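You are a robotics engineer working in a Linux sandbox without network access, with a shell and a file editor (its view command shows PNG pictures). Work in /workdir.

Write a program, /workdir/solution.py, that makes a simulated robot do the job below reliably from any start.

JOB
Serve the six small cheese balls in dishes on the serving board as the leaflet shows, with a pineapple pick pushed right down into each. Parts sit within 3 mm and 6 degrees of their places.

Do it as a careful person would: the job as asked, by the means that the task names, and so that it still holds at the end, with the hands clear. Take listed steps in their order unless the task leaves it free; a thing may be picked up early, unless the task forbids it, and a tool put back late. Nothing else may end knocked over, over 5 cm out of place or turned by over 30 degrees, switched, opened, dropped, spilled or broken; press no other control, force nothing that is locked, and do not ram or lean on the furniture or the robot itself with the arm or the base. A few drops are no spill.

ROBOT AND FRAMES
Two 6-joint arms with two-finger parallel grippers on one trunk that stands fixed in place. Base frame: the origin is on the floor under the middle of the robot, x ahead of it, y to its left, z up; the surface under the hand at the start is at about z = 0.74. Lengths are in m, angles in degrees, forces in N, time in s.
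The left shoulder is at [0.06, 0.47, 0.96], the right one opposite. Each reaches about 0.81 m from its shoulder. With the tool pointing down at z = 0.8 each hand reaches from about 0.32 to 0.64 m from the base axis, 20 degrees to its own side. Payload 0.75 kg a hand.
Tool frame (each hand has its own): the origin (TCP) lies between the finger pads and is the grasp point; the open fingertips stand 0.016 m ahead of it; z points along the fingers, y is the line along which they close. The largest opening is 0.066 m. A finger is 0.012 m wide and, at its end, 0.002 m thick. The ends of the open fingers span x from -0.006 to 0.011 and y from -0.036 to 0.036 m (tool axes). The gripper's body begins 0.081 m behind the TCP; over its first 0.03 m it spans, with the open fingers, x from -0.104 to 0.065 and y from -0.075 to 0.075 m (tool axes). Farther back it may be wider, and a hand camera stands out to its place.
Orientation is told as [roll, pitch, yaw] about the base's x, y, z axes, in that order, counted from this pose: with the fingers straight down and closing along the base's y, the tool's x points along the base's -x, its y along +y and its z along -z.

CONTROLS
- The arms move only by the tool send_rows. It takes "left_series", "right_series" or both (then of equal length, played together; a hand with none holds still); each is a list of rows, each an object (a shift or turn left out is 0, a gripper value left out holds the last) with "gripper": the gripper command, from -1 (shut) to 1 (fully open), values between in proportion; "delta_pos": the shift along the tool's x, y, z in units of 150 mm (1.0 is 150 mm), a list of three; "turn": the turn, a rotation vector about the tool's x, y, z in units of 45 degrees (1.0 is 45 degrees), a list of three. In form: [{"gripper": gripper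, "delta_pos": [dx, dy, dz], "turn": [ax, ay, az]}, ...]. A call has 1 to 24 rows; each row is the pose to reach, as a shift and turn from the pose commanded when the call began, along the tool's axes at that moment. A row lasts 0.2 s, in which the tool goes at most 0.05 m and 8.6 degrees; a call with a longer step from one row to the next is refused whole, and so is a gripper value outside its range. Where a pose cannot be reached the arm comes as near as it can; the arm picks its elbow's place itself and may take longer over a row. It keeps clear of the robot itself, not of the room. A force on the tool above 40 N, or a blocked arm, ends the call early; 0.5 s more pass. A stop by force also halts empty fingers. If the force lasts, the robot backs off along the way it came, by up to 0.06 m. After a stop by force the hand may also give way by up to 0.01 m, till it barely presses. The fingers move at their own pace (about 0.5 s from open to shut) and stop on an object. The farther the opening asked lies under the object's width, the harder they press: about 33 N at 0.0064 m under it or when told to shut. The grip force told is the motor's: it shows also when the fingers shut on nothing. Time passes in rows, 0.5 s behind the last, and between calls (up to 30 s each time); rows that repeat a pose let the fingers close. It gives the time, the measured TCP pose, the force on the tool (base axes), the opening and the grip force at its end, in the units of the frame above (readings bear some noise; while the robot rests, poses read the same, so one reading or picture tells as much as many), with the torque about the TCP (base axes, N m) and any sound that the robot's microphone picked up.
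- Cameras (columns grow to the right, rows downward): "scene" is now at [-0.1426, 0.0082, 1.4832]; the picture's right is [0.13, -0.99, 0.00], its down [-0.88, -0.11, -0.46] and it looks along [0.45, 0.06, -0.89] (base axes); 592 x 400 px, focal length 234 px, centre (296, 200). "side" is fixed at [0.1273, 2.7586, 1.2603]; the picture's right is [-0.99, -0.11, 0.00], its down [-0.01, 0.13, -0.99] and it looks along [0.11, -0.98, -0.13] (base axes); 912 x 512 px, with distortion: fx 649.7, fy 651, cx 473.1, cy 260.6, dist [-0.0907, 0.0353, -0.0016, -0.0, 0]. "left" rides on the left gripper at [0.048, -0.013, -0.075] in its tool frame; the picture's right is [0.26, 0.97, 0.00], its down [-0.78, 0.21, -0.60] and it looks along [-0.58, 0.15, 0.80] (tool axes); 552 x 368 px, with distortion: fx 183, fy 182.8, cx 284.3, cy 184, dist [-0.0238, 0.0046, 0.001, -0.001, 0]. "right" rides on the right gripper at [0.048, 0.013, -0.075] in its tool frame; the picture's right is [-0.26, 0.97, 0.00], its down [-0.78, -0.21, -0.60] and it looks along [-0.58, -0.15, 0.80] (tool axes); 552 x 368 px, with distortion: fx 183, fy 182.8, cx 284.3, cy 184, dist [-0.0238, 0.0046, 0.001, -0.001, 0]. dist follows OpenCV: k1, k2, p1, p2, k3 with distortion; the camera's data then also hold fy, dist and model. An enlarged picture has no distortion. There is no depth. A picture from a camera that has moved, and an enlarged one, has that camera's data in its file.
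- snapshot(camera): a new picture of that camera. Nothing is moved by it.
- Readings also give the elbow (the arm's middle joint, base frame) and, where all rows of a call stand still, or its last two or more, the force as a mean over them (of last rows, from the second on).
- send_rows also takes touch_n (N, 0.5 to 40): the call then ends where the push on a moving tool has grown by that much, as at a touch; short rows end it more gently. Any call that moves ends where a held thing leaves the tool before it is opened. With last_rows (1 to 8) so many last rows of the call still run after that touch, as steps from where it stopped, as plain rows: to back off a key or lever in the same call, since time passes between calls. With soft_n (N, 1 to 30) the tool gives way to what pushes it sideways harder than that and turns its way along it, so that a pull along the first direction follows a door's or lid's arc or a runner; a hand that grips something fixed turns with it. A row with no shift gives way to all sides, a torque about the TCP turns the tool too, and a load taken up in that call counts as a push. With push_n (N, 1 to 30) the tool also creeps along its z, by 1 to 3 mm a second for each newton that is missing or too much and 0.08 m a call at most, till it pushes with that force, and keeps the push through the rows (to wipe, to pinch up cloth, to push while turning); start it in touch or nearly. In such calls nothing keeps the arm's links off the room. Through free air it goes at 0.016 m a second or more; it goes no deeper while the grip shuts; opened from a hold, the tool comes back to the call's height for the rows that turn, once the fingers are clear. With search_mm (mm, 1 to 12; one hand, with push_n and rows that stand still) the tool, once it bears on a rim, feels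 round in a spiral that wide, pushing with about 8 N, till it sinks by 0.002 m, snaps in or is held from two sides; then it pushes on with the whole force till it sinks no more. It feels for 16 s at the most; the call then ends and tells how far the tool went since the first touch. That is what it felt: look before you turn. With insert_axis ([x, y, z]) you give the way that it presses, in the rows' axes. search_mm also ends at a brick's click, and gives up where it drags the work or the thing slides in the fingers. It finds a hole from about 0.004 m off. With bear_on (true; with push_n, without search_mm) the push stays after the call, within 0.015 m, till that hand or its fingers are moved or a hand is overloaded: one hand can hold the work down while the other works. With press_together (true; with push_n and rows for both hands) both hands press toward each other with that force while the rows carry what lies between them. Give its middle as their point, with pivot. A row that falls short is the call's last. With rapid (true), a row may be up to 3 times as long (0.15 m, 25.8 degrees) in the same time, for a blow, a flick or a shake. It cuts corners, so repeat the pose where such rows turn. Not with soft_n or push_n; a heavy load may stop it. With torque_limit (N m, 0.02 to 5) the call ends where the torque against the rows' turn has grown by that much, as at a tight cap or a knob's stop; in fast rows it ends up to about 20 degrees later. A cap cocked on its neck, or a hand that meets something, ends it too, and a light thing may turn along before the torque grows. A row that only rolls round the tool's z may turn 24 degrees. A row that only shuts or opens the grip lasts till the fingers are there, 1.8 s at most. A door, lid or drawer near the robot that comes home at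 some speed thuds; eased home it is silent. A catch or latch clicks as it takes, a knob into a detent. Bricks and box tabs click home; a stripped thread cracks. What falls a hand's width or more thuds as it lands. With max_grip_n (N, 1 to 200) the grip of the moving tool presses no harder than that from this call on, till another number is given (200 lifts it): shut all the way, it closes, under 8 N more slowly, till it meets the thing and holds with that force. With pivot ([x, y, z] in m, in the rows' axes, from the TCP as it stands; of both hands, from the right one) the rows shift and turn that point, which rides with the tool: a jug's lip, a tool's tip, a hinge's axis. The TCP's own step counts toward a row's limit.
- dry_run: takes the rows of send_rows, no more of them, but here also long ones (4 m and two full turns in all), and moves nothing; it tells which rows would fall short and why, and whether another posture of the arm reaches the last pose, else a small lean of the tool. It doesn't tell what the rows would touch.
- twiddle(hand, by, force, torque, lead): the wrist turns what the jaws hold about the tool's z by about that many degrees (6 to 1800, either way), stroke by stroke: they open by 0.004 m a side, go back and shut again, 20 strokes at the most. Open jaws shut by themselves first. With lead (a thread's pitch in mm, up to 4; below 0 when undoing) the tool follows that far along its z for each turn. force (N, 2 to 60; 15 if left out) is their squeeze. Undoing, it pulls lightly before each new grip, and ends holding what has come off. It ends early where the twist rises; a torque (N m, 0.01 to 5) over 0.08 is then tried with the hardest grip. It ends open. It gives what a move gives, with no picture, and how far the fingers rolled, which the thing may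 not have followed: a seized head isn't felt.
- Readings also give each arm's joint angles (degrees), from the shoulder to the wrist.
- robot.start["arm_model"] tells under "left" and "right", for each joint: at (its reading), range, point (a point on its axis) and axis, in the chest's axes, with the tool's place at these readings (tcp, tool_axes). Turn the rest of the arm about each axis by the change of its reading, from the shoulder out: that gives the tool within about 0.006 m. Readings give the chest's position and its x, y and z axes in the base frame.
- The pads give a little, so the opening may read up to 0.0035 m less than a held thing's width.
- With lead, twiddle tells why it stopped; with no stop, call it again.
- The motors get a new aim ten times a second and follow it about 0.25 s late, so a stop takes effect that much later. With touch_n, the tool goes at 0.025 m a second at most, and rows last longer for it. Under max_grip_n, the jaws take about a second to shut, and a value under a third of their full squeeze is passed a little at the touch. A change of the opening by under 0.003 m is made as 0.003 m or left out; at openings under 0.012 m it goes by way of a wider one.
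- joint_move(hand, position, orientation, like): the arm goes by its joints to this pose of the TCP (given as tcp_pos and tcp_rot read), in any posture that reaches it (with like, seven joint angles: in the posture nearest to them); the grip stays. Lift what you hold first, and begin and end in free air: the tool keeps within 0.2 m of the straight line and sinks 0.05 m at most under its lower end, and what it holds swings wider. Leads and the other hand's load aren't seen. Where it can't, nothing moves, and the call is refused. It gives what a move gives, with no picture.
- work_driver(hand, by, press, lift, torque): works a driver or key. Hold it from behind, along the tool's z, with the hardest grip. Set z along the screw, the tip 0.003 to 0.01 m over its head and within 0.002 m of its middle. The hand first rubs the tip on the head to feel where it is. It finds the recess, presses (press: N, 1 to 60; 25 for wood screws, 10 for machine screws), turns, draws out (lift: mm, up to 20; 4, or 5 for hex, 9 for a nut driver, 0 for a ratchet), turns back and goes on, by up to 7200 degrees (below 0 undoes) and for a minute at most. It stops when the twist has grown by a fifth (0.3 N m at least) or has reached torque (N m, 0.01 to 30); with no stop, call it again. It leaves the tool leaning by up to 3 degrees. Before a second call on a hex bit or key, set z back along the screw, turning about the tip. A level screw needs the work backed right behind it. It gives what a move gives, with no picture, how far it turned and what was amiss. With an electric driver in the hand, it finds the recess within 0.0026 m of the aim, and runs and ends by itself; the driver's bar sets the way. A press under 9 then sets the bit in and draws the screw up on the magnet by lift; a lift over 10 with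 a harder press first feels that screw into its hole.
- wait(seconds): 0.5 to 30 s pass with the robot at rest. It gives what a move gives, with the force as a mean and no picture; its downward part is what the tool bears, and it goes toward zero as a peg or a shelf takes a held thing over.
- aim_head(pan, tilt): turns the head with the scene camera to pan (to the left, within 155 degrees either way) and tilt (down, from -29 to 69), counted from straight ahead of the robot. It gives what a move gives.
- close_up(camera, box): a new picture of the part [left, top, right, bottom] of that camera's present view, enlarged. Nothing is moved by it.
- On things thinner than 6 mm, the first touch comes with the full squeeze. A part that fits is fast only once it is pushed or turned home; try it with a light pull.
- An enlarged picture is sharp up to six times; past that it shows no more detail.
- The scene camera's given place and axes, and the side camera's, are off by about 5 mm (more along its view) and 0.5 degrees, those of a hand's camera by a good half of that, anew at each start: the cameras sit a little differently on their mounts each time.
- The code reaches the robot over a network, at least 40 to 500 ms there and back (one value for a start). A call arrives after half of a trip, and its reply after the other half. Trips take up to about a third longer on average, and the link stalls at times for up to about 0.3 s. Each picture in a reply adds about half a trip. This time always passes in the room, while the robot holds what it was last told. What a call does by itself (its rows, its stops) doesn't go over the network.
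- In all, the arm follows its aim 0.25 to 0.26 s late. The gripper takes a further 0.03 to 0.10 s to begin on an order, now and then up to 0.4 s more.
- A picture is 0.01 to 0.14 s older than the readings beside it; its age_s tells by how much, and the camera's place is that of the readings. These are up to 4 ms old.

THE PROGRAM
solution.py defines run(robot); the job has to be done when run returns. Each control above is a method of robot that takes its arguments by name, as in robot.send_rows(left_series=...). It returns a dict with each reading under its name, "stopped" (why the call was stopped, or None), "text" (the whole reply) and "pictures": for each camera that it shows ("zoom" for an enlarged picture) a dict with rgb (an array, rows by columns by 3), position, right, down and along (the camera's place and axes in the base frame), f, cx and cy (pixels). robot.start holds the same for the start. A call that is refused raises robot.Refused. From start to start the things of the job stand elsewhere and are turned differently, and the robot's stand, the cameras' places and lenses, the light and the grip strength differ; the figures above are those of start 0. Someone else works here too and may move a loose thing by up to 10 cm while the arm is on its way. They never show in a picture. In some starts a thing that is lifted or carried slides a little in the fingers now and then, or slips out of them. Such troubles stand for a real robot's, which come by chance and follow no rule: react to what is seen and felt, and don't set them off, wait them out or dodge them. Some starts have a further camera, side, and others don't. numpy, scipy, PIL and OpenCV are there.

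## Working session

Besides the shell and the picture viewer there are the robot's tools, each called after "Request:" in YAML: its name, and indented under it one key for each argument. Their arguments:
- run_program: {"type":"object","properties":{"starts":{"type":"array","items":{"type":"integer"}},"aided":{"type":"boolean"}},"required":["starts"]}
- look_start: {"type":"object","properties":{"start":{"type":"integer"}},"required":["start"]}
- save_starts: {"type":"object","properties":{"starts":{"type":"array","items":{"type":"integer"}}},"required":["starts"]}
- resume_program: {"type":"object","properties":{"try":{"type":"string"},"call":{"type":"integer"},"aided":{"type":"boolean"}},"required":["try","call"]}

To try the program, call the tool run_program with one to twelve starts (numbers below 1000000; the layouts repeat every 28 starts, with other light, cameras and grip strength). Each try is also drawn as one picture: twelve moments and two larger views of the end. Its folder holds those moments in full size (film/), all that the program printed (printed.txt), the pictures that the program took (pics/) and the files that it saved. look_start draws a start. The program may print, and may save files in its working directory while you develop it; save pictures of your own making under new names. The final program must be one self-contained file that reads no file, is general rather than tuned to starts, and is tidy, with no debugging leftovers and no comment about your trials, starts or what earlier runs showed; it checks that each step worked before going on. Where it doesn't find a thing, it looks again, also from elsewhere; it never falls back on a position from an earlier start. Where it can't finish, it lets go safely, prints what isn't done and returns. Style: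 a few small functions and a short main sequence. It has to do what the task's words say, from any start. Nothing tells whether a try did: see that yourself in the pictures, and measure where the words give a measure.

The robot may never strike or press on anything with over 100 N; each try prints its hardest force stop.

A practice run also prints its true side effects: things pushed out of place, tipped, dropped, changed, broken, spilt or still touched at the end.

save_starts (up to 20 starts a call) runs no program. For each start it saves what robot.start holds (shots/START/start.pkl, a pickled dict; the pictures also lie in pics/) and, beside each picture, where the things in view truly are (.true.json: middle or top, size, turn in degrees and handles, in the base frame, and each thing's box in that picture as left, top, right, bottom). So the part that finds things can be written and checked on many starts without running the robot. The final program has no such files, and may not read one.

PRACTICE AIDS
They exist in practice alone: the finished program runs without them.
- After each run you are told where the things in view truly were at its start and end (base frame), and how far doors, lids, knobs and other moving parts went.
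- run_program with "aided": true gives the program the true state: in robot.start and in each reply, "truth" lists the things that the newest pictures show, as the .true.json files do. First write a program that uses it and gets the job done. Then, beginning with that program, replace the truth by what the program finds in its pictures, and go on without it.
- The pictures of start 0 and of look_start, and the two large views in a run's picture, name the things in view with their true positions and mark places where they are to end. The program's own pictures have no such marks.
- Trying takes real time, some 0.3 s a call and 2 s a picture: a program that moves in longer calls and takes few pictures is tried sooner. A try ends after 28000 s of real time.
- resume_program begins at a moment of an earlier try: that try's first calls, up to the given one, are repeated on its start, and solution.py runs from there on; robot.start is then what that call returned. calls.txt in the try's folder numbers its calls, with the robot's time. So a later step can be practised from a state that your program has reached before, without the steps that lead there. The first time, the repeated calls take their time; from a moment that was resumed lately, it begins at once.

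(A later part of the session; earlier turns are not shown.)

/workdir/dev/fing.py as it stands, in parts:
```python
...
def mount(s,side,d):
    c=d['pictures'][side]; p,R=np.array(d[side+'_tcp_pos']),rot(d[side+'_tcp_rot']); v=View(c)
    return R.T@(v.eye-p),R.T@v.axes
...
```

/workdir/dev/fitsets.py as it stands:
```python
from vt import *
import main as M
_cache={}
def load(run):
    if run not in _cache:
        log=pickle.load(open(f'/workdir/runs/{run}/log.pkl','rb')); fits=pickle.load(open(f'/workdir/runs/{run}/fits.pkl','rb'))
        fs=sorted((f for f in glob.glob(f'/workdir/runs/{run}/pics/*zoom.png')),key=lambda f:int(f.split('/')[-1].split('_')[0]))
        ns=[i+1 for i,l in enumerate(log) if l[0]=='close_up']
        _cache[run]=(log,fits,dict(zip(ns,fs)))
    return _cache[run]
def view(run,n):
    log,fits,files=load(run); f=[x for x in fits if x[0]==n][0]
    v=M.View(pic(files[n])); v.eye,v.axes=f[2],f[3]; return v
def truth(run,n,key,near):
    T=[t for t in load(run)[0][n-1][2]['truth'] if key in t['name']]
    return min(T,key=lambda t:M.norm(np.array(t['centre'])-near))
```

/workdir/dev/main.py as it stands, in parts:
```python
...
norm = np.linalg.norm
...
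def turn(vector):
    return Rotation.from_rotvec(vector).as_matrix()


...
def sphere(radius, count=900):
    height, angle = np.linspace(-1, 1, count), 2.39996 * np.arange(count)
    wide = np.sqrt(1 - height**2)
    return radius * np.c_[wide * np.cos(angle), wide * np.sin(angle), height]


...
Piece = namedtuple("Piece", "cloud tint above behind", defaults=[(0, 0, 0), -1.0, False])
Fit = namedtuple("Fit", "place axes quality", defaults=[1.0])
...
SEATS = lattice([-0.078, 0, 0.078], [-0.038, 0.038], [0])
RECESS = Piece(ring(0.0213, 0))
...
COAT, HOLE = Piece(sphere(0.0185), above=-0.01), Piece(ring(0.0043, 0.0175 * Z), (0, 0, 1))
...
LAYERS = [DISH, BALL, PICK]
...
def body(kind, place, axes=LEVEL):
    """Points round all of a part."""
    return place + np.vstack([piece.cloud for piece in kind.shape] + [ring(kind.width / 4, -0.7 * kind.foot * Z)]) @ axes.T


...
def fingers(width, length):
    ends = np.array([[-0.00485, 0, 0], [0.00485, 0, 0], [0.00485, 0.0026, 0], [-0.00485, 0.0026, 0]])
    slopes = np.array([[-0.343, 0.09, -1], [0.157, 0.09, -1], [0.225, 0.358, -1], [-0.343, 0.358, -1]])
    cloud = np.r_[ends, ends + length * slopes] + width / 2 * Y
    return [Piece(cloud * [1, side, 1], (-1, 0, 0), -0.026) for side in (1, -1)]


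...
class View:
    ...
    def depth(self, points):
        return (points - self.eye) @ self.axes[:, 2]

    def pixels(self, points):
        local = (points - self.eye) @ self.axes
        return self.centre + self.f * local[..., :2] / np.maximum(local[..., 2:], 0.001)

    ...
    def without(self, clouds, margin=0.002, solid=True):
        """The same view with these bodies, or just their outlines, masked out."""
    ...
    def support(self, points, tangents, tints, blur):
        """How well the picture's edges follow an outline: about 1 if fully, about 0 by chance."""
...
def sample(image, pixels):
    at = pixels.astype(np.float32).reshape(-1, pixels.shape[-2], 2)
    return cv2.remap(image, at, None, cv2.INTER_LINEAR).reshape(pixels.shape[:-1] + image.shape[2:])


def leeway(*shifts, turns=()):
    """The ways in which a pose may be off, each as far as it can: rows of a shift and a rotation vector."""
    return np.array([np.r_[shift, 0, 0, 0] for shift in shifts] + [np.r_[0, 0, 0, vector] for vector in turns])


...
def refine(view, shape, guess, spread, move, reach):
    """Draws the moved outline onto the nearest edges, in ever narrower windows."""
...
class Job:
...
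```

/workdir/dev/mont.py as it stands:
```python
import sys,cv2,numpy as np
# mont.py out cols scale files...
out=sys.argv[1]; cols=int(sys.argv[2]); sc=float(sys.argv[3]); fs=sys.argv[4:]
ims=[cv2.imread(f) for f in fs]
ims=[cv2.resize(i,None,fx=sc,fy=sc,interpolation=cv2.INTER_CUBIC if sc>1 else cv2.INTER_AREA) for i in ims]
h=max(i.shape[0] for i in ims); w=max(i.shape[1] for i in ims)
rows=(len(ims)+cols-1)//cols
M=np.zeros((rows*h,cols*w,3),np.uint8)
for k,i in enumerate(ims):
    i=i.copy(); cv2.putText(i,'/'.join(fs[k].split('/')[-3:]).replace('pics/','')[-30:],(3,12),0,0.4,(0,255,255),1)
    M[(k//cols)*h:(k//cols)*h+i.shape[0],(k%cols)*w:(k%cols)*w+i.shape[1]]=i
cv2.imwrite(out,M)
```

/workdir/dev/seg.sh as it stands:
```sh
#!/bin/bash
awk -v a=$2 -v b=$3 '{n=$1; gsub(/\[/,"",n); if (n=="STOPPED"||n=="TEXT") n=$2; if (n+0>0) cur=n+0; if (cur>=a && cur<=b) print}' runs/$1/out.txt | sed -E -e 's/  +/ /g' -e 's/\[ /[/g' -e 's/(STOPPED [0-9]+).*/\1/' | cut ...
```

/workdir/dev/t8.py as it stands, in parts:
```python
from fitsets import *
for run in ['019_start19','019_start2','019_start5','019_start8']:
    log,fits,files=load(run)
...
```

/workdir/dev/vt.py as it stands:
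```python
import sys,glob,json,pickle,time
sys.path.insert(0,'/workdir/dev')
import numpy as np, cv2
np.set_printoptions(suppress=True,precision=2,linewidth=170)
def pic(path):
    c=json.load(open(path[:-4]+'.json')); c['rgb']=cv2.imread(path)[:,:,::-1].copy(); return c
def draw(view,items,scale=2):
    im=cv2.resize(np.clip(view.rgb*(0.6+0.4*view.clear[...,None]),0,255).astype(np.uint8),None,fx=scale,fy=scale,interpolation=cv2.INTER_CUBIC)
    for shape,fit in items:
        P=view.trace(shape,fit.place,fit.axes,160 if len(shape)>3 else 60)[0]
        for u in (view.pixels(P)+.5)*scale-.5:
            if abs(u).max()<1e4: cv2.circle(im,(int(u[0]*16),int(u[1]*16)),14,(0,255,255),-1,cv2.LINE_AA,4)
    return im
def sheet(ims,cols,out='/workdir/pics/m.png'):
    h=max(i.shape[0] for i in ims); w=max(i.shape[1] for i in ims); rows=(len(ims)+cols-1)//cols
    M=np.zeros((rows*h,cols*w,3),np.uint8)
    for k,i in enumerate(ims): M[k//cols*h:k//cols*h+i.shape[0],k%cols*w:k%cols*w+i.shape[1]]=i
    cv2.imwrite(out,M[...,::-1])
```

```bash
cd /workdir; bash dev/seg.sh 020_start9 446 470 | grep -v board; bash dev/seg.sh 020_start9 208 219 | grep -v board;  bash dev/seg.sh 020_start26 349 362 | grep -v board
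```

```text
 446 cherry+ q0.53 d[0.6 1.5 0.7] turn[-2.2 0.7 0. ] | true [604. -161. 767.5] err [-249.4 297. 68.4] tilt 0 yaw -93.0
 448 cherry+ q0.57 d[0.1 -0.1 0.2] turn[0.3 0. 0. ] | true [604. -161. 767.5] err [-249.6 296.3 69.5] tilt 0 yaw -93.0
 448 rim q0.92 d[-0.3 -0.8 1.6] turn[-0.9 0.4 -0. ] | true [358. 142. 769.] err [-4.8 -7. 1.2] tilt 0 yaw -65.0
 448 coat+ q0.53 d[0.2 0.6 0. ] turn[0. 0. 0.] | true [358. 143. 773.] err [-4.5 -7.4 2.2] tilt 0 yaw 19.0
 449 go x1 miss [-0.1 -0.2 -1.4]
 452 go x2 miss [-0.2 -0.4 0.4]
 TEXT 453 heard: snap
 455 go x1 miss [-0.1 -1.1 -0.7]
 456 rim q0.90 d[-0.3 -0.8 1.4] turn[-1.5 0.6 0. ] | true [358. 142. 769.] err [-4.8 -7. 1.1] tilt 0 yaw -65.0
 456 coat+ q0.58 d[-0.6 -1.2 0.3] turn[0. 0. 0.] | true [357. 141. 773.] err [-4.4 -7.1 2.4] tilt 1 yaw 19.0
 458 go x2 miss [-0.3 -0.1 0. ]
 459 rim q0.90 d[-0.3 -1. 1.4] turn[-1.5 0.6 0. ] | true [358. 142. 769.] err [-4.7 -7.1 1. ] tilt 0 yaw -65.0
 459 coat+ q0.38 d[-0.3 2.8 -0.7] turn[0. 0. 0.] | true [357. 143. 774.] err [-4. -5.4 0.3] tilt 1 yaw 19.0
 462 go x3 miss [0.2 -0.2 -2.1]
 463 rim q0.90 d[-0.4 -0.7 1.3] turn[-1.5 0.6 0. ] | true [358. 142. 769.] err [-4.9 -6.9 0.9] tilt 0 yaw -65.0
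 463 coat+ q0.52 d[-0.1 -1.1 0.1] turn[0. 0. 0.] | true [357. 141. 773.] err [-4. -7. 2.] tilt 0 yaw 19.0
 466 go x3 miss [-0.5 -0.3 -0.6]
 467 grip 34.0 -> 34.4 at [353. 136.6 797.5] q [61. -22. 43. 17. 37. -30.]
 470 rim q0.88 d[-1.4 -0.4 1. ] turn[-0.9 0.3 -0. ] | true [358. 142. 769.] err [-5.3 -6.8 0.7] tilt 0 yaw -65.0
 470 coat+ q0.64 d[-2. -3.8 -0. ] turn[0. 0. 0.] | true [357. 143. 773.] err [-6.3 -11.6 1.7] tilt 0 yaw 19.0
 470 cherry+ q0.46 d[0.2 0.9 6.5] turn[2.2 -1.1 -0.6] | true [604. -161. 767.5] err [-253.1 293.3 37.7] tilt 0 yaw -93.0
[470 861s 1137s] check misfit 1.63 [2, 2, 2, 2, 2, 2]
[470 861s 1138s] choose right pick [591.1 -393.8 768. ] lean 20 seat 4 goal 1
 210 coat+ q0.74 d[1.1 2.2 0.8] turn[0. 0. 0.] | true [360. 145. 810.] err [-4.8 -6.9 2. ] tilt 0 yaw 18.0
 210 rim q0.95 d[-0.9 -0.4 1. ] turn[-0.7 0.5 -0. ] | true [358. 142. 769.] err [-4.9 -6.7 0.7] tilt 0 yaw -65.0
 213 go x3 miss [0. -0.7 -1.4]
 214 go x1 miss [0.3 0.1 -0.8]
 215 rim q0.81 d[-0.4 -0.6 0.4] turn[0.3 -0.2 -0. ] | true [358. 142. 769.] err [-4.4 -6.9 0.1] tilt 0 yaw -65.0
 215 coat+ q0.73 d[0.1 1.1 0.8] turn[0. 0. 0.] | true [358. 144. 773.] err [-4.3 -7.9 2. ] tilt 0 yaw 18.0
 216 grip 41.0 -> 41.0 at [354.1 134.8 771.9] q [64. -16. 32. -1. 46. -1.]
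 219 rim q0.92 d[-1.1 -0.2 0.5] turn[0.5 -0.3 -0. ] | true [357. 142. 769.] err [-4.2 -6.7 0.1] tilt 0 yaw -65.0
 219 coat+ q0.66 d[1.2 2.5 0. ] turn[0. 0. 0.] | true [359. 144. 773.] err [-5. -6.2 1.1] tilt 0 yaw 18.0
[219 413s 525s] check misfit 0.92 [1, 1, 1, 1, 1, 1]
[219 413s 525s] choose right pecan ball [268.2 -255.9 761. ] lean 25 seat 3 goal 3
 349 coat+ q0.67 d[0.4 0.2 -0.1] turn[0. 0. 0.] | true [376. 62. 810.] err [-2.7 -3.8 1.9] tilt 1 yaw 4.0
 349 rim q0.93 d[-0. 0. 0.7] turn[-0.2 0.2 0. ] | true [376. 60. 769.] err [-2.2 -3.3 1.1] tilt 0 yaw -122.0
 350 go x1 miss [-0.1 -0.9 -0.9]
 351 go x1 miss [0.3 0.6 -0.1]
 352 rim q0.81 d[0.3 0.1 0.5] turn[0.5 -0.4 -0. ] | true [376. 60. 769.] err [-1.8 -3.2 0.9] tilt 0 yaw -122.0
 352 coat+ q0.67 d[-0.5 1.5 1.4] turn[0. 0. 0.] | true [376. 62. 774.] err [-2.3 -3.7 2.2] tilt 1 yaw 4.0
 353 go x1 miss [-0.4 -0.2 -0.6]
 354 rim q0.80 d[0. 0.3 0.3] turn[0.4 -0.2 -0. ] | true [376. 60. 769.] err [-2.1 -3.1 0.7] tilt 0 yaw -122.0
 354 coat+ q0.62 d[-1.1 0.7 0.8] turn[0. 0. 0.] | true [375. 61. 773.] err [-2.2 -3.4 2.6] tilt 0 yaw 5.0
 355 go x1 miss [-0.2 -0.6 -0.1]
 356 rim q0.80 d[0. 0.2 0.4] turn[0.3 -0.2 -0. ] | true [376. 60. 769.] err [-2.1 -3.1 0.7] tilt 0 yaw -122.0
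 356 coat+ q0.65 d[-0.9 0.8 1. ] turn[0. 0. 0.] | true [375. 61. 774.] err [-2. -3.3 1.8] tilt 0 yaw 5.0
 358 go x2 miss [0.2 0.1 -0.5]
 359 grip 41.0 -> 41.0 at [373.8 57. 772. ] q [59. -27. 53. -1. 43. -3.]
 362 rim q0.92 d[-1.2 0.6 0.2] turn[0.6 -0.1 0. ] | true [375. 60. 769.] err [-2.8 -2.8 0.7] tilt 0 yaw -123.0
 362 coat+ q0.59 d[-0.8 1.8 0. ] turn[0. 0. 0.] | true [374. 62. 773.] err [-2.6 -3. 1.8] tilt 0 yaw 4.0
[362 680s 868s] check misfit 1.05 [2, 1, 1, 2, 1, 2]
[362 680s 868s] choose left chive ball [373.9 56.7 774. ] lean 20 seat 2 goal 2
```

```bash
cd /workdir/dev; cat > t10.py <<'E'
from fitsets import *
import os,re
np.set_printoptions(suppress=True,precision=2,linewidth=200)
class R: start=pickle.load(open('/workdir/shots/0/start.pkl','rb'))
arms={a.side:a for a in M.Job(R).arms}
def masked(run,n):
    log=load(run)[0]; side=log[n-1][1]['camera']; a=arms[side]; v=view(run,n)
    w=[r[side+'_grip_width'] for _,_,r in log[:n] if side+'_grip_width' in r][-1]
    A=v.axes@a.mount[1].T; place=v.eye-A@a.eye
    return v.without([place+p.cloud@A.T for p in M.fingers(w,0.075)],0.005)
cases=[]
for run in sorted(r for r in os.listdir('/workdir/runs') if r[:3] in('019','020')):
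    log,fits,files=load(run)
    checks={int(m[1]):eval(m[2]) for m in re.finditer(r'\[(\d+) \S+ \S+\] check misfit \S+ (.*)',open(f'/workdir/runs/{run}/out.txt').read())}
    board=None; by={}
    for f in fits:
        if f[1]=='board': board=f
        by.setdefault(f[0],[]).append((f,board))
    for n in sorted(checks):
        F={f[1]:f for f,b in by[n]}; b=by[n][0][1]
        if F['rim'][-1][2]>0.6: cases.append((run,n,b,F,checks[n]))
def evaluate(label,fn,sel=lambda F:True):
    G={}
    for run,n,b,F,layers in cases:
        if not sel(F): continue
        fit=fn(run,b,layers,F); rim=F['rim'][-1]
        seats=fit.place+M.SEATS@fit.axes.T; k=M.norm(seats-rim[0],axis=1).argmin()
        T=load(run)[0][n-1][2]['truth']; tb=[t for t in T if 'board' in t['name']][0]; td=truth(run,n,'dish',rim[0])
        if td['tilt']>2: continue
        ts=np.array(tb['centre'])+M.turn(np.radians(tb['yaw'])*M.Z)@(M.SEATS[k]-0.03*M.X)
        true=(np.array(td['centre'])-ts)[:2]*1e3; meas=(rim[0]-seats[k])[:2]*1e3
        cam=F['rim'][3]; fw=-cam[:2,1]/M.norm(cam[:2,1]); G.setdefault((run,k),[]).append(np.r_[meas-true,true,np.array([fw,[-fw[1],fw[0]]])@(meas-true)])
    E=np.vstack(list(G.values())); slope=(E[:,:2]*E[:,2:4]).sum()/(E[:,2:4]**2).sum()
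    print(label,len(E),'view mean',E[:,4:].mean(0),'std',E[:,4:].std(0),'slope %.2f'%slope,'worst',np.sort(M.norm(E[:,:2],axis=1))[-5:])
def bare(run,b,layers,F,s=0.002):
    v=masked(run,b[0]); fit=M.Fit(*b[-1]); seats=fit.place+M.SEATS@fit.axes.T; k=M.norm(seats-F['rim'][-1][0],axis=1).argmin()
    L=[max(c,1+('coat+' in F)+('cherry+' in F)) if i==k else c for i,c in enumerate(layers)]
    v=v.without([M.body(kind,seats[i]*[1,1,0]+kind.seated*M.Z) for i,c in enumerate(L) for kind in M.LAYERS[:c]],0.003)
    shape=[M.SLAB,M.HANDLE]+[M.Piece(M.RECESS.cloud+M.SEATS[i]) for i,c in enumerate(L) if not c]
    return M.refine(v,shape,fit,M.leeway(s*M.X,s*M.Y,s/2*M.Z,turns=M.DEGREE*np.diag([.3,.3,.8])),np.zeros(6),4)
if __name__=='__main__':
    evaluate('base',lambda run,b,l,F:M.Fit(*b[-1]))
    evaluate('bare2',bare)
    evaluate('bare5',lambda *a:bare(*a,s=0.005))
E
time python3 t10.py
```

```text
base 198 view mean [ 0.55 -0.41] std [15.77 19.68] slope -1.00 worst [ 76.53 172.4  172.76 173.22 174.28]
bare2 198 view mean [ 0.48 -0.38] std [15.77 19.68] slope -1.00 worst [ 76.54 172.41 172.85 173.26 174.13]
bare5 198 view mean [ 0.41 -0.37] std [15.79 19.66] slope -1.00 worst [ 76.55 172.41 172.88 173.27 173.96]
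real	0m15.366s
user	0m13.352s
sys	0m1.712s
```

```bash
cd /workdir/dev; sed -i "s/if r\[:3\] in('019','020')):/if r[:3] in('019','020') and r!='019_start19'):/" t10.py; python3 t10.py
```

```text
base 193 view mean [-0.1   0.09] std [0.8  0.71] slope -0.54 worst [2.31 2.31 2.69 2.7  2.9 ]
bare2 193 view mean [-0.17  0.12] std [0.76 0.65] slope -0.46 worst [2.26 2.36 2.5  2.75 3.06]
bare5 193 view mean [-0.24  0.13] std [0.76 0.63] slope -0.43 worst [2.33 2.38 2.66 2.83 3.05]
```

```bash
cd /workdir/dev; cat > t11.py <<'E'
from t10 import *
G={}
for run,n,b,F,layers in cases:
    rim=F['rim'][-1]; row=[]
    for fit in (M.Fit(*b[-1]),bare(run,b,layers,F,0.004)):
        seats=fit.place+M.SEATS@fit.axes.T; k=M.norm(seats-rim[0],axis=1).argmin(); row+=list((rim[0]-seats[k])[:2]*1e3)
    T=load(run)[0][n-1][2]['truth']; tb=[t for t in T if 'board' in t['name']][0]; td=truth(run,n,'dish',rim[0])
    ts=np.array(tb['centre'])+M.turn(np.radians(tb['yaw'])*M.Z)@(M.SEATS[k]-0.03*M.X)
    G.setdefault((run,k,tuple(td['centre']),tuple(tb['centre']),td['tilt']),[]).append([n]+row+list((np.array(td['centre'])-ts)[:2]*1e3)+[fit.quality])
S=[np.array(v)[:,1:5]-np.array(v)[:,1:5].mean(0) for v in G.values() if len(v)>1]
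print('repeatability base/bare',np.sqrt(sum((s**2).sum(0) for s in S)/sum(len(s)-1 for s in S)))
for key,v in G.items():
    v=np.array(v)
    if M.norm(v[:,3:5]-v[:,5:7],axis=1).max()>1.9 and key[4]<2: print(key[:2]); print(v.round(1))
E
python3 t11.py; cd ..; python3 dev/mont.py pics/m.png 2 1.5 runs/020_start20/fits/032{3,4}.jpg runs/020_start9/fits/04{59,70}.jpg
```

```text
repeatability base/bare [0.39 0.35 0.45 0.39]
('019_start5', np.int64(0))
[[212.    0.3   0.3   0.4  -0.3   1.2  -2.2   0.5]]
('019_start8', np.int64(3))
[[175.    0.9   0.1   1.   -0.1  -0.4   2.7   0.5]]
('020_start19', np.int64(5))
[[302.    1.2   1.5   1.3   1.1   1.2  -0.8   0.6]]
('020_start19', np.int64(2))
[[327.    0.1  -0.1  -0.1   1.3  -0.1  -1.1   0.6]]
('020_start19', np.int64(5))
[[349.    0.8   2.    0.7   1.8   2.2   0.2   0.6]]
('020_start19', np.int64(1))
[[380.    0.3   0.    0.2   0.4   1.4   0.5   0.7]
 [479.   -0.7   0.6  -0.9   0.6   1.4   0.5   0.7]]
('020_start19', np.int64(0))
[[786.   -0.1   0.3  -0.1   0.5   1.4  -0.9   0.6]
 [818.   -0.2  -0.8  -0.1  -0.9   1.4  -0.9   0.6]]
('020_start20', np.int64(1))
[[173.    0.4  -1.    0.5  -1.2   1.1  -0.1   0.7]
 [560.    1.1  -1.4   1.1  -1.5  -0.7  -0.9   0.5]]
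('020_start20', np.int64(4))
[[282.    0.1   0.1   0.4   0.1  -2.1  -0.    0.5]
 [531.    0.1  -0.3  -0.7  -0.6  -1.    0.1   0.6]
 [818.    0.1  -0.1  -0.6  -0.4  -2.1  -0.    0.7]]
('020_start20', np.int64(0))
[[324.    0.1   0.   -0.3   0.9   2.6   1.1   0.5]]
('020_start7', np.int64(2))
[[341.   -0.1  -1.2  -0.   -1.1  -2.   -1.    0.6]]
```

View /workdir/pics/m.png

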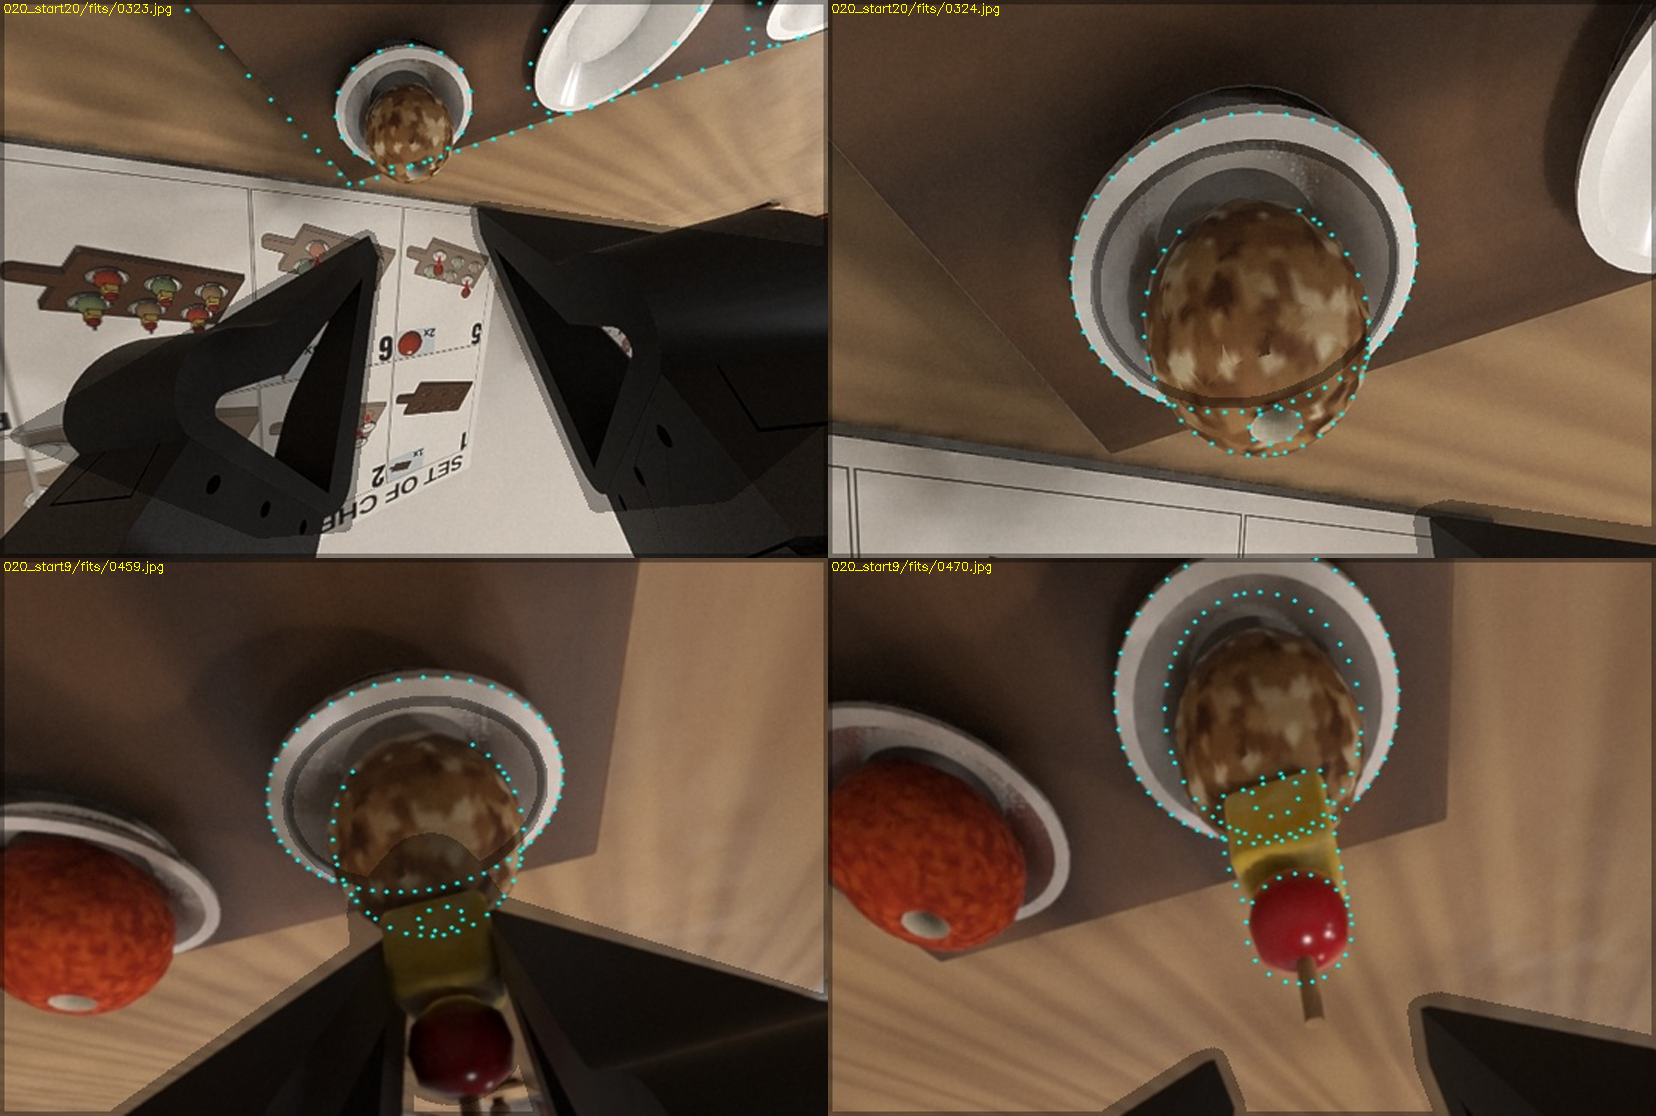

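```bash
cd /workdir/dev; cat > t12.py <<'E'
from fitsets import *
import os,re
np.set_printoptions(suppress=True,precision=2,linewidth=200)
def hole(view,place):
    ups=M.sphere(1,3000); toward=(view.eye-place)/M.norm(view.eye-place); ups=ups[ups@toward>0.35]
    blob=M.sphere(0.0036,40)
    patches=place+0.0172*ups[:,None]+blob-(ups@blob.T)[...,None]*ups[:,None]
    logs=np.log(M.sample(view.rgb,view.pixels(patches))+5)
    grey=logs[...,2]-logs[...,:2].max(-1)
    score=np.sort(grey,axis=1)[:,:20].mean(1)
    return ups,score,toward
rows=[]
for run in sorted(r for r in os.listdir('/workdir/runs') if r[:3] in('019','020') and r!='019_start19'):
    log,fits,files=load(run); txt=open(f'/workdir/runs/{run}/out.txt').read()
    checks={int(m[1]) for m in re.finditer(r'\[(\d+) \S+ \S+\] check misfit',txt)}
    by={}
    for f in fits: by.setdefault(f[0],{})[f[1]]=f
    for n,F in by.items():
        if 'coat+' in F and 'cherry+' not in F and ('coat' in F or n in checks) and F['coat+'][-1][2]>0.35:
            v=view(run,n); p=F['coat+'][-1][0]; ups,s,tw=hole(v,p); far=ups[:,2]<np.cos(np.radians(28))
            rows.append((run[9:],n,truth(run,n,'ball',p)['name'][:3],np.degrees(np.arccos(tw[2])),np.degrees(np.arccos(ups[s.argmax(),2])),s.max(),s[far].max(),np.median(s)))
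for name in ('pec','chi','pap'):
    A=np.array([r[3:] for r in rows if r[2]==name]); print(name,len(A),'view',A[:,0].min(),A[:,0].max(),'tilt',np.sort(A[:,1])[-6:],'\n  best',np.sort(A[:,2])[[0,1,2,len(A)//2,-1]],'other',np.sort(A[:,3])[[0,len(A)//2,-3,-2,-1]],'margin',np.sort(A[:,2]-A[:,3])[:4],'median',np.sort(A[:,4])[[0,len(A)//2,-1]])
print([r for r in rows if r[4]>12])
E
python3 t12.py
```

```text
pec 48 view 17.591418704123704 47.385590326377134 tilt [ 5.54  5.54  5.54 26.79 28.52 31.13] 
  best [-0.73 -0.72 -0.69 -0.34 -0.24] other [-1.13 -0.64 -0.53 -0.53 -0.51] margin [0.   0.   0.01 0.19] median [-1.27 -0.9  -0.81]
chi 43 view 28.322693102038176 43.93149572790214 tilt [ 5.54  5.54  5.54 14.54 16.4  19.04] 
  best [-0.67 -0.65 -0.64 -0.34 -0.23] other [-0.84 -0.64 -0.53 -0.52 -0.47] margin [0.05 0.09 0.09 0.11] median [-1.11 -0.93 -0.86]
pap 43 view 7.61587803313041 46.11942877017956 tilt [2.96 2.96 2.96 3.62 4.19 4.19] 
  best [-0.71 -0.69 -0.65 -0.4  -0.22] other [-1.87 -1.52 -1.36 -1.35 -1.33] margin [1.   1.03 1.08 1.09] median [-2.07 -1.72 -1.53]
[('13', 333, 'chi', np.float64(32.50140707780106), np.float64(14.536182877048507), np.float32(-0.6546649), np.float32(-0.7443396), np.float32(-1.0566276)), ('19', 302, 'chi', np.float64(36.395343930115274), np.float64(19.035775749052895), np.float32(-0.41672677), np.float32(-0.4660243), np.float32(-0.9172168)), ('19', 327, 'chi', np.float64(33.475797856556376), np.float64(16.39882322048162), np.float32(-0.4256967), np.float32(-0.51789075), np.float32(-0.9310409)), ('19', 750, 'pec', np.float64(39.80848684583949), np.float64(28.522914726706606), np.float32(-0.72322637), np.float32(-0.72322637), np.float32(-0.86293066)), ('19', 786, 'pec', np.float64(46.735463868410044), np.float64(31.134934467082363), np.float32(-0.6838768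), np.float32(-0.6838768), np.float32(-0.92239505)), ('19', 818, 'pec', np.float64(43.142448772756225), np.float64(26.794273572153248), np.float32(-0.73464334), np.float32(-0.7467157), np.float32(-0.86837244))]
```

```bash
cd /workdir/dev; cat > t13.py <<'E'
from fitsets import *
ims=[]
for run,n in [('020_start13',333),('020_start19',302),('020_start19',327),('020_start19',750),('020_start19',786),('020_start19',818),('020_start20',324),('020_start9',219),('020_start26',362),('020_start26',238),('019_start2',249),('019_start8',282)]:
    f=[f for f in load(run)[1] if f[0]==n and f[1]=='coat+'][-1]; v=view(run,n); p=f[-1][0]; c=v.pixels(p); r=0.024*v.f/v.depth(p)
    im=cv2.getRectSubPix(v.rgb,(int(2*r),int(2*r)),tuple(map(float,c))); im=cv2.resize(im,(300,300)).astype(np.uint8)
    cv2.putText(im,'%s %d t%d'%(run[9:],n,truth(run,n,'ball',p)['tilt']),(4,14),0,0.5,(0,0,255),1); ims.append(im)
sheet(ims,6)
E
python3 t13.py
```

```text
(no output)
```

View /workdir/pics/m.png

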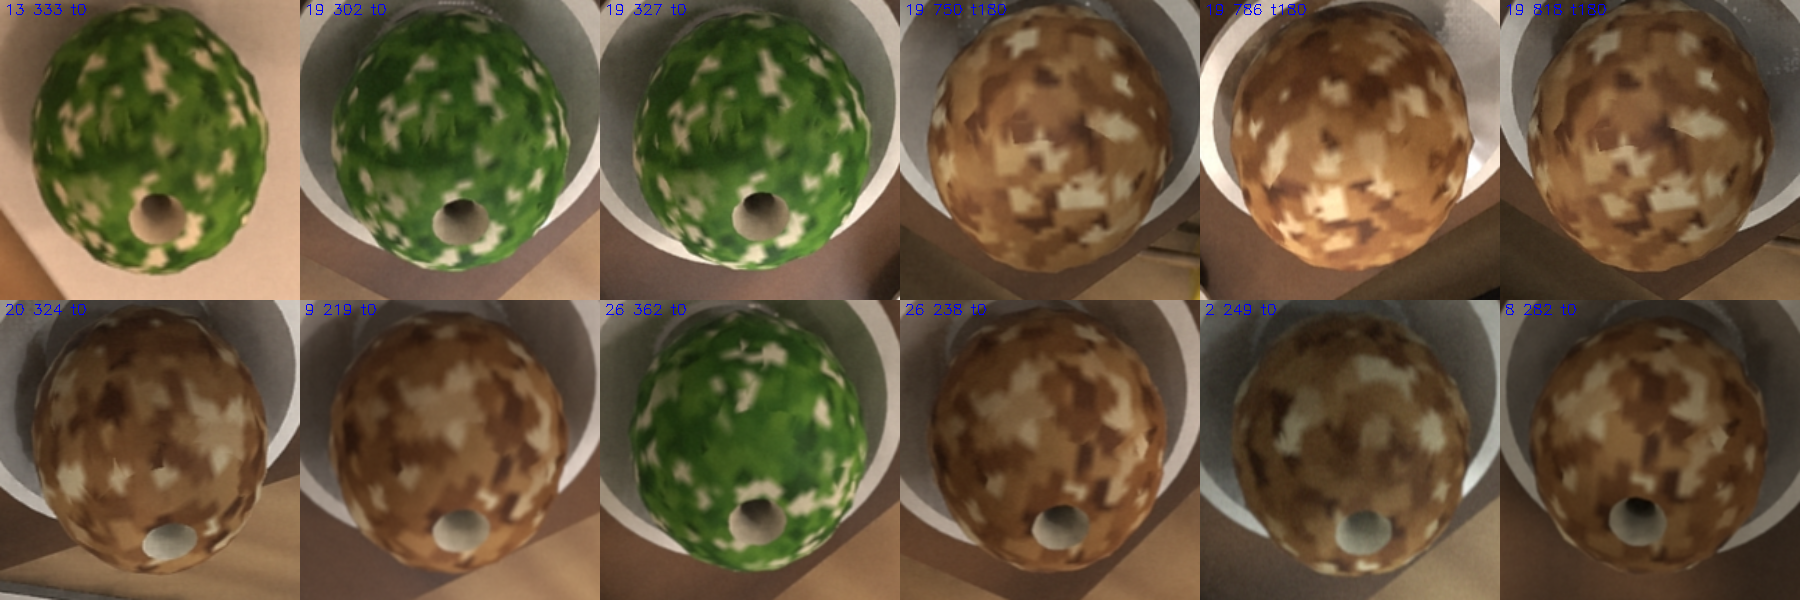

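```bash
cd /workdir/dev; cat > t12.py <<'E'
from fitsets import *
import os,re
np.set_printoptions(suppress=True,precision=2,linewidth=200)
def hole(view,place):
    toward=(view.eye-place)/M.norm(view.eye-place); ups=M.sphere(1,4000); ups=ups[ups@toward>0.35]
    aside=np.cross(ups,toward+0.01); aside/=M.norm(aside,axis=1,keepdims=True)
    frames=np.stack([aside,np.cross(ups,aside),ups],1)
    rim=M.HOLE.cloud[::3]; points=place+rim@frames; tangents=(0.01*np.cross(M.Z,rim))@frames
    s1=view.support(points,tangents,np.array([0,0,1.0]),1.5); s2=view.support(points,-tangents,np.array([0,0,1.0]),1.5)
    inner=place+np.r_[rim*[.7,.7,1],rim[::2]*[.3,.3,1]]@frames
    logs=np.log(M.sample(view.rgb,view.pixels(inner))+20)
    grey=np.sort(logs[...,2]-logs[...,:2].max(-1),axis=1)[:,:18].mean(1)
    return ups,grey-np.median(grey),s1,s2,toward
rows=[]
for run in sorted(r for r in os.listdir('/workdir/runs') if r[:3] in('019','020') and r!='019_start19'):
    log,fits,files=load(run); txt=open(f'/workdir/runs/{run}/out.txt').read()
    checks={int(m[1]) for m in re.finditer(r'\[(\d+) \S+ \S+\] check misfit',txt)}
    by={}
    for f in fits: by.setdefault(f[0],{})[f[1]]=f
    for n,F in by.items():
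        if 'coat+' in F and 'cherry+' not in F and ('coat' in F or n in checks) and F['coat+'][-1][2]>0.35:
            v=view(run,n); p=F['coat+'][-1][0]; t=truth(run,n,'ball',p)
            rows.append((run[9:],n,t['name'][:3],t['tilt'],hole(v,p)))
for label,fn in (('grey',lambda g,a,b:g),('s1',lambda g,a,b:a),('s2',lambda g,a,b:b),('min(g,.45)+s1/2',lambda g,a,b:np.minimum(g,.45)+a/2),('min(g,.45)+s2/2',lambda g,a,b:np.minimum(g,.45)+b/2)):
  print(label)
  for name in ('pec','chi','pap'):
    A=[]
    for r in rows:
        if r[2]!=name: continue
        ups,g,a,b,tw=r[4]; s=fn(g,a,b); far=ups[:,2]<np.cos(np.radians(28 if r[3]<20 else 0))
        A.append((r[3],np.degrees(np.arccos(ups[s.argmax(),2])),s.max(),s[far].max()))
    A=np.array(A); U=A[A[:,0]<20]
    print('  ',name,'tilt',np.sort(U[:,1])[-3:],'best',np.sort(U[:,2])[[0,1,2,len(U)//2]],'other',np.sort(A[:,3])[[len(A)//2,-3,-2,-1]])
E
python3 t12.py
```

```text
grey
   pec tilt [4.8 4.8 4.8] best [0.38 0.4  0.4  0.44] other [0.19 0.23 0.23 0.24]
   chi tilt [6.28 6.28 6.28] best [0.27 0.27 0.29 0.46] other [0.22 0.28 0.3  0.33]
   pap tilt [3.62 4.05 4.8 ] best [0.93 0.95 0.96 1.  ] other [0.2  0.3  0.32 0.35]
s1
   pec tilt [ 98.82 100.56 104.17] best [0.36 0.43 0.44 0.56] other [0.56 0.71 0.77 0.79]
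   chi tilt [95.73 95.96 98.3 ] best [0.34 0.36 0.38 0.57] other [0.55 0.66 0.67 0.69]
   pap tilt [105.12 108.74 113.82] best [0.38 0.41 0.44 0.53] other [0.53 0.63 0.68 0.71]
s2
   pec tilt [44.85 72.1  89.64] best [0.44 0.46 0.47 0.59] other [0.42 0.56 0.57 0.66]
   chi tilt [81.68 83.12 84.3 ] best [0.16 0.22 0.25 0.39] other [0.29 0.57 0.6  0.65]
   pap tilt [3.14 3.14 3.14] best [0.66 0.67 0.68 0.78] other [0.19 0.3  0.31 0.31]
min(g,.45)+s1/2
   pec tilt [104.17 111.92 113.23] best [0.29 0.3  0.31 0.36] other [0.31 0.4  0.4  0.42]
   chi tilt [ 95.04  98.3  104.26] best [0.26 0.3  0.32 0.38] other [0.32 0.42 0.42 0.46]
   pap tilt [110.39 111.68 113.82] best [0.33 0.37 0.38 0.43] other [0.38 0.51 0.54 0.6 ]
min(g,.45)+s2/2
   pec tilt [2.56 2.56 3.14] best [0.6  0.61 0.62 0.73] other [0.32 0.4  0.43 0.49]
   chi tilt [ 5.13  5.73 18.56] best [0.27 0.3  0.4  0.55] other [0.25 0.48 0.5  0.51]
   pap tilt [3.14 3.14 3.14] best [0.78 0.78 0.79 0.84] other [0.09 0.14 0.15 0.15]
```

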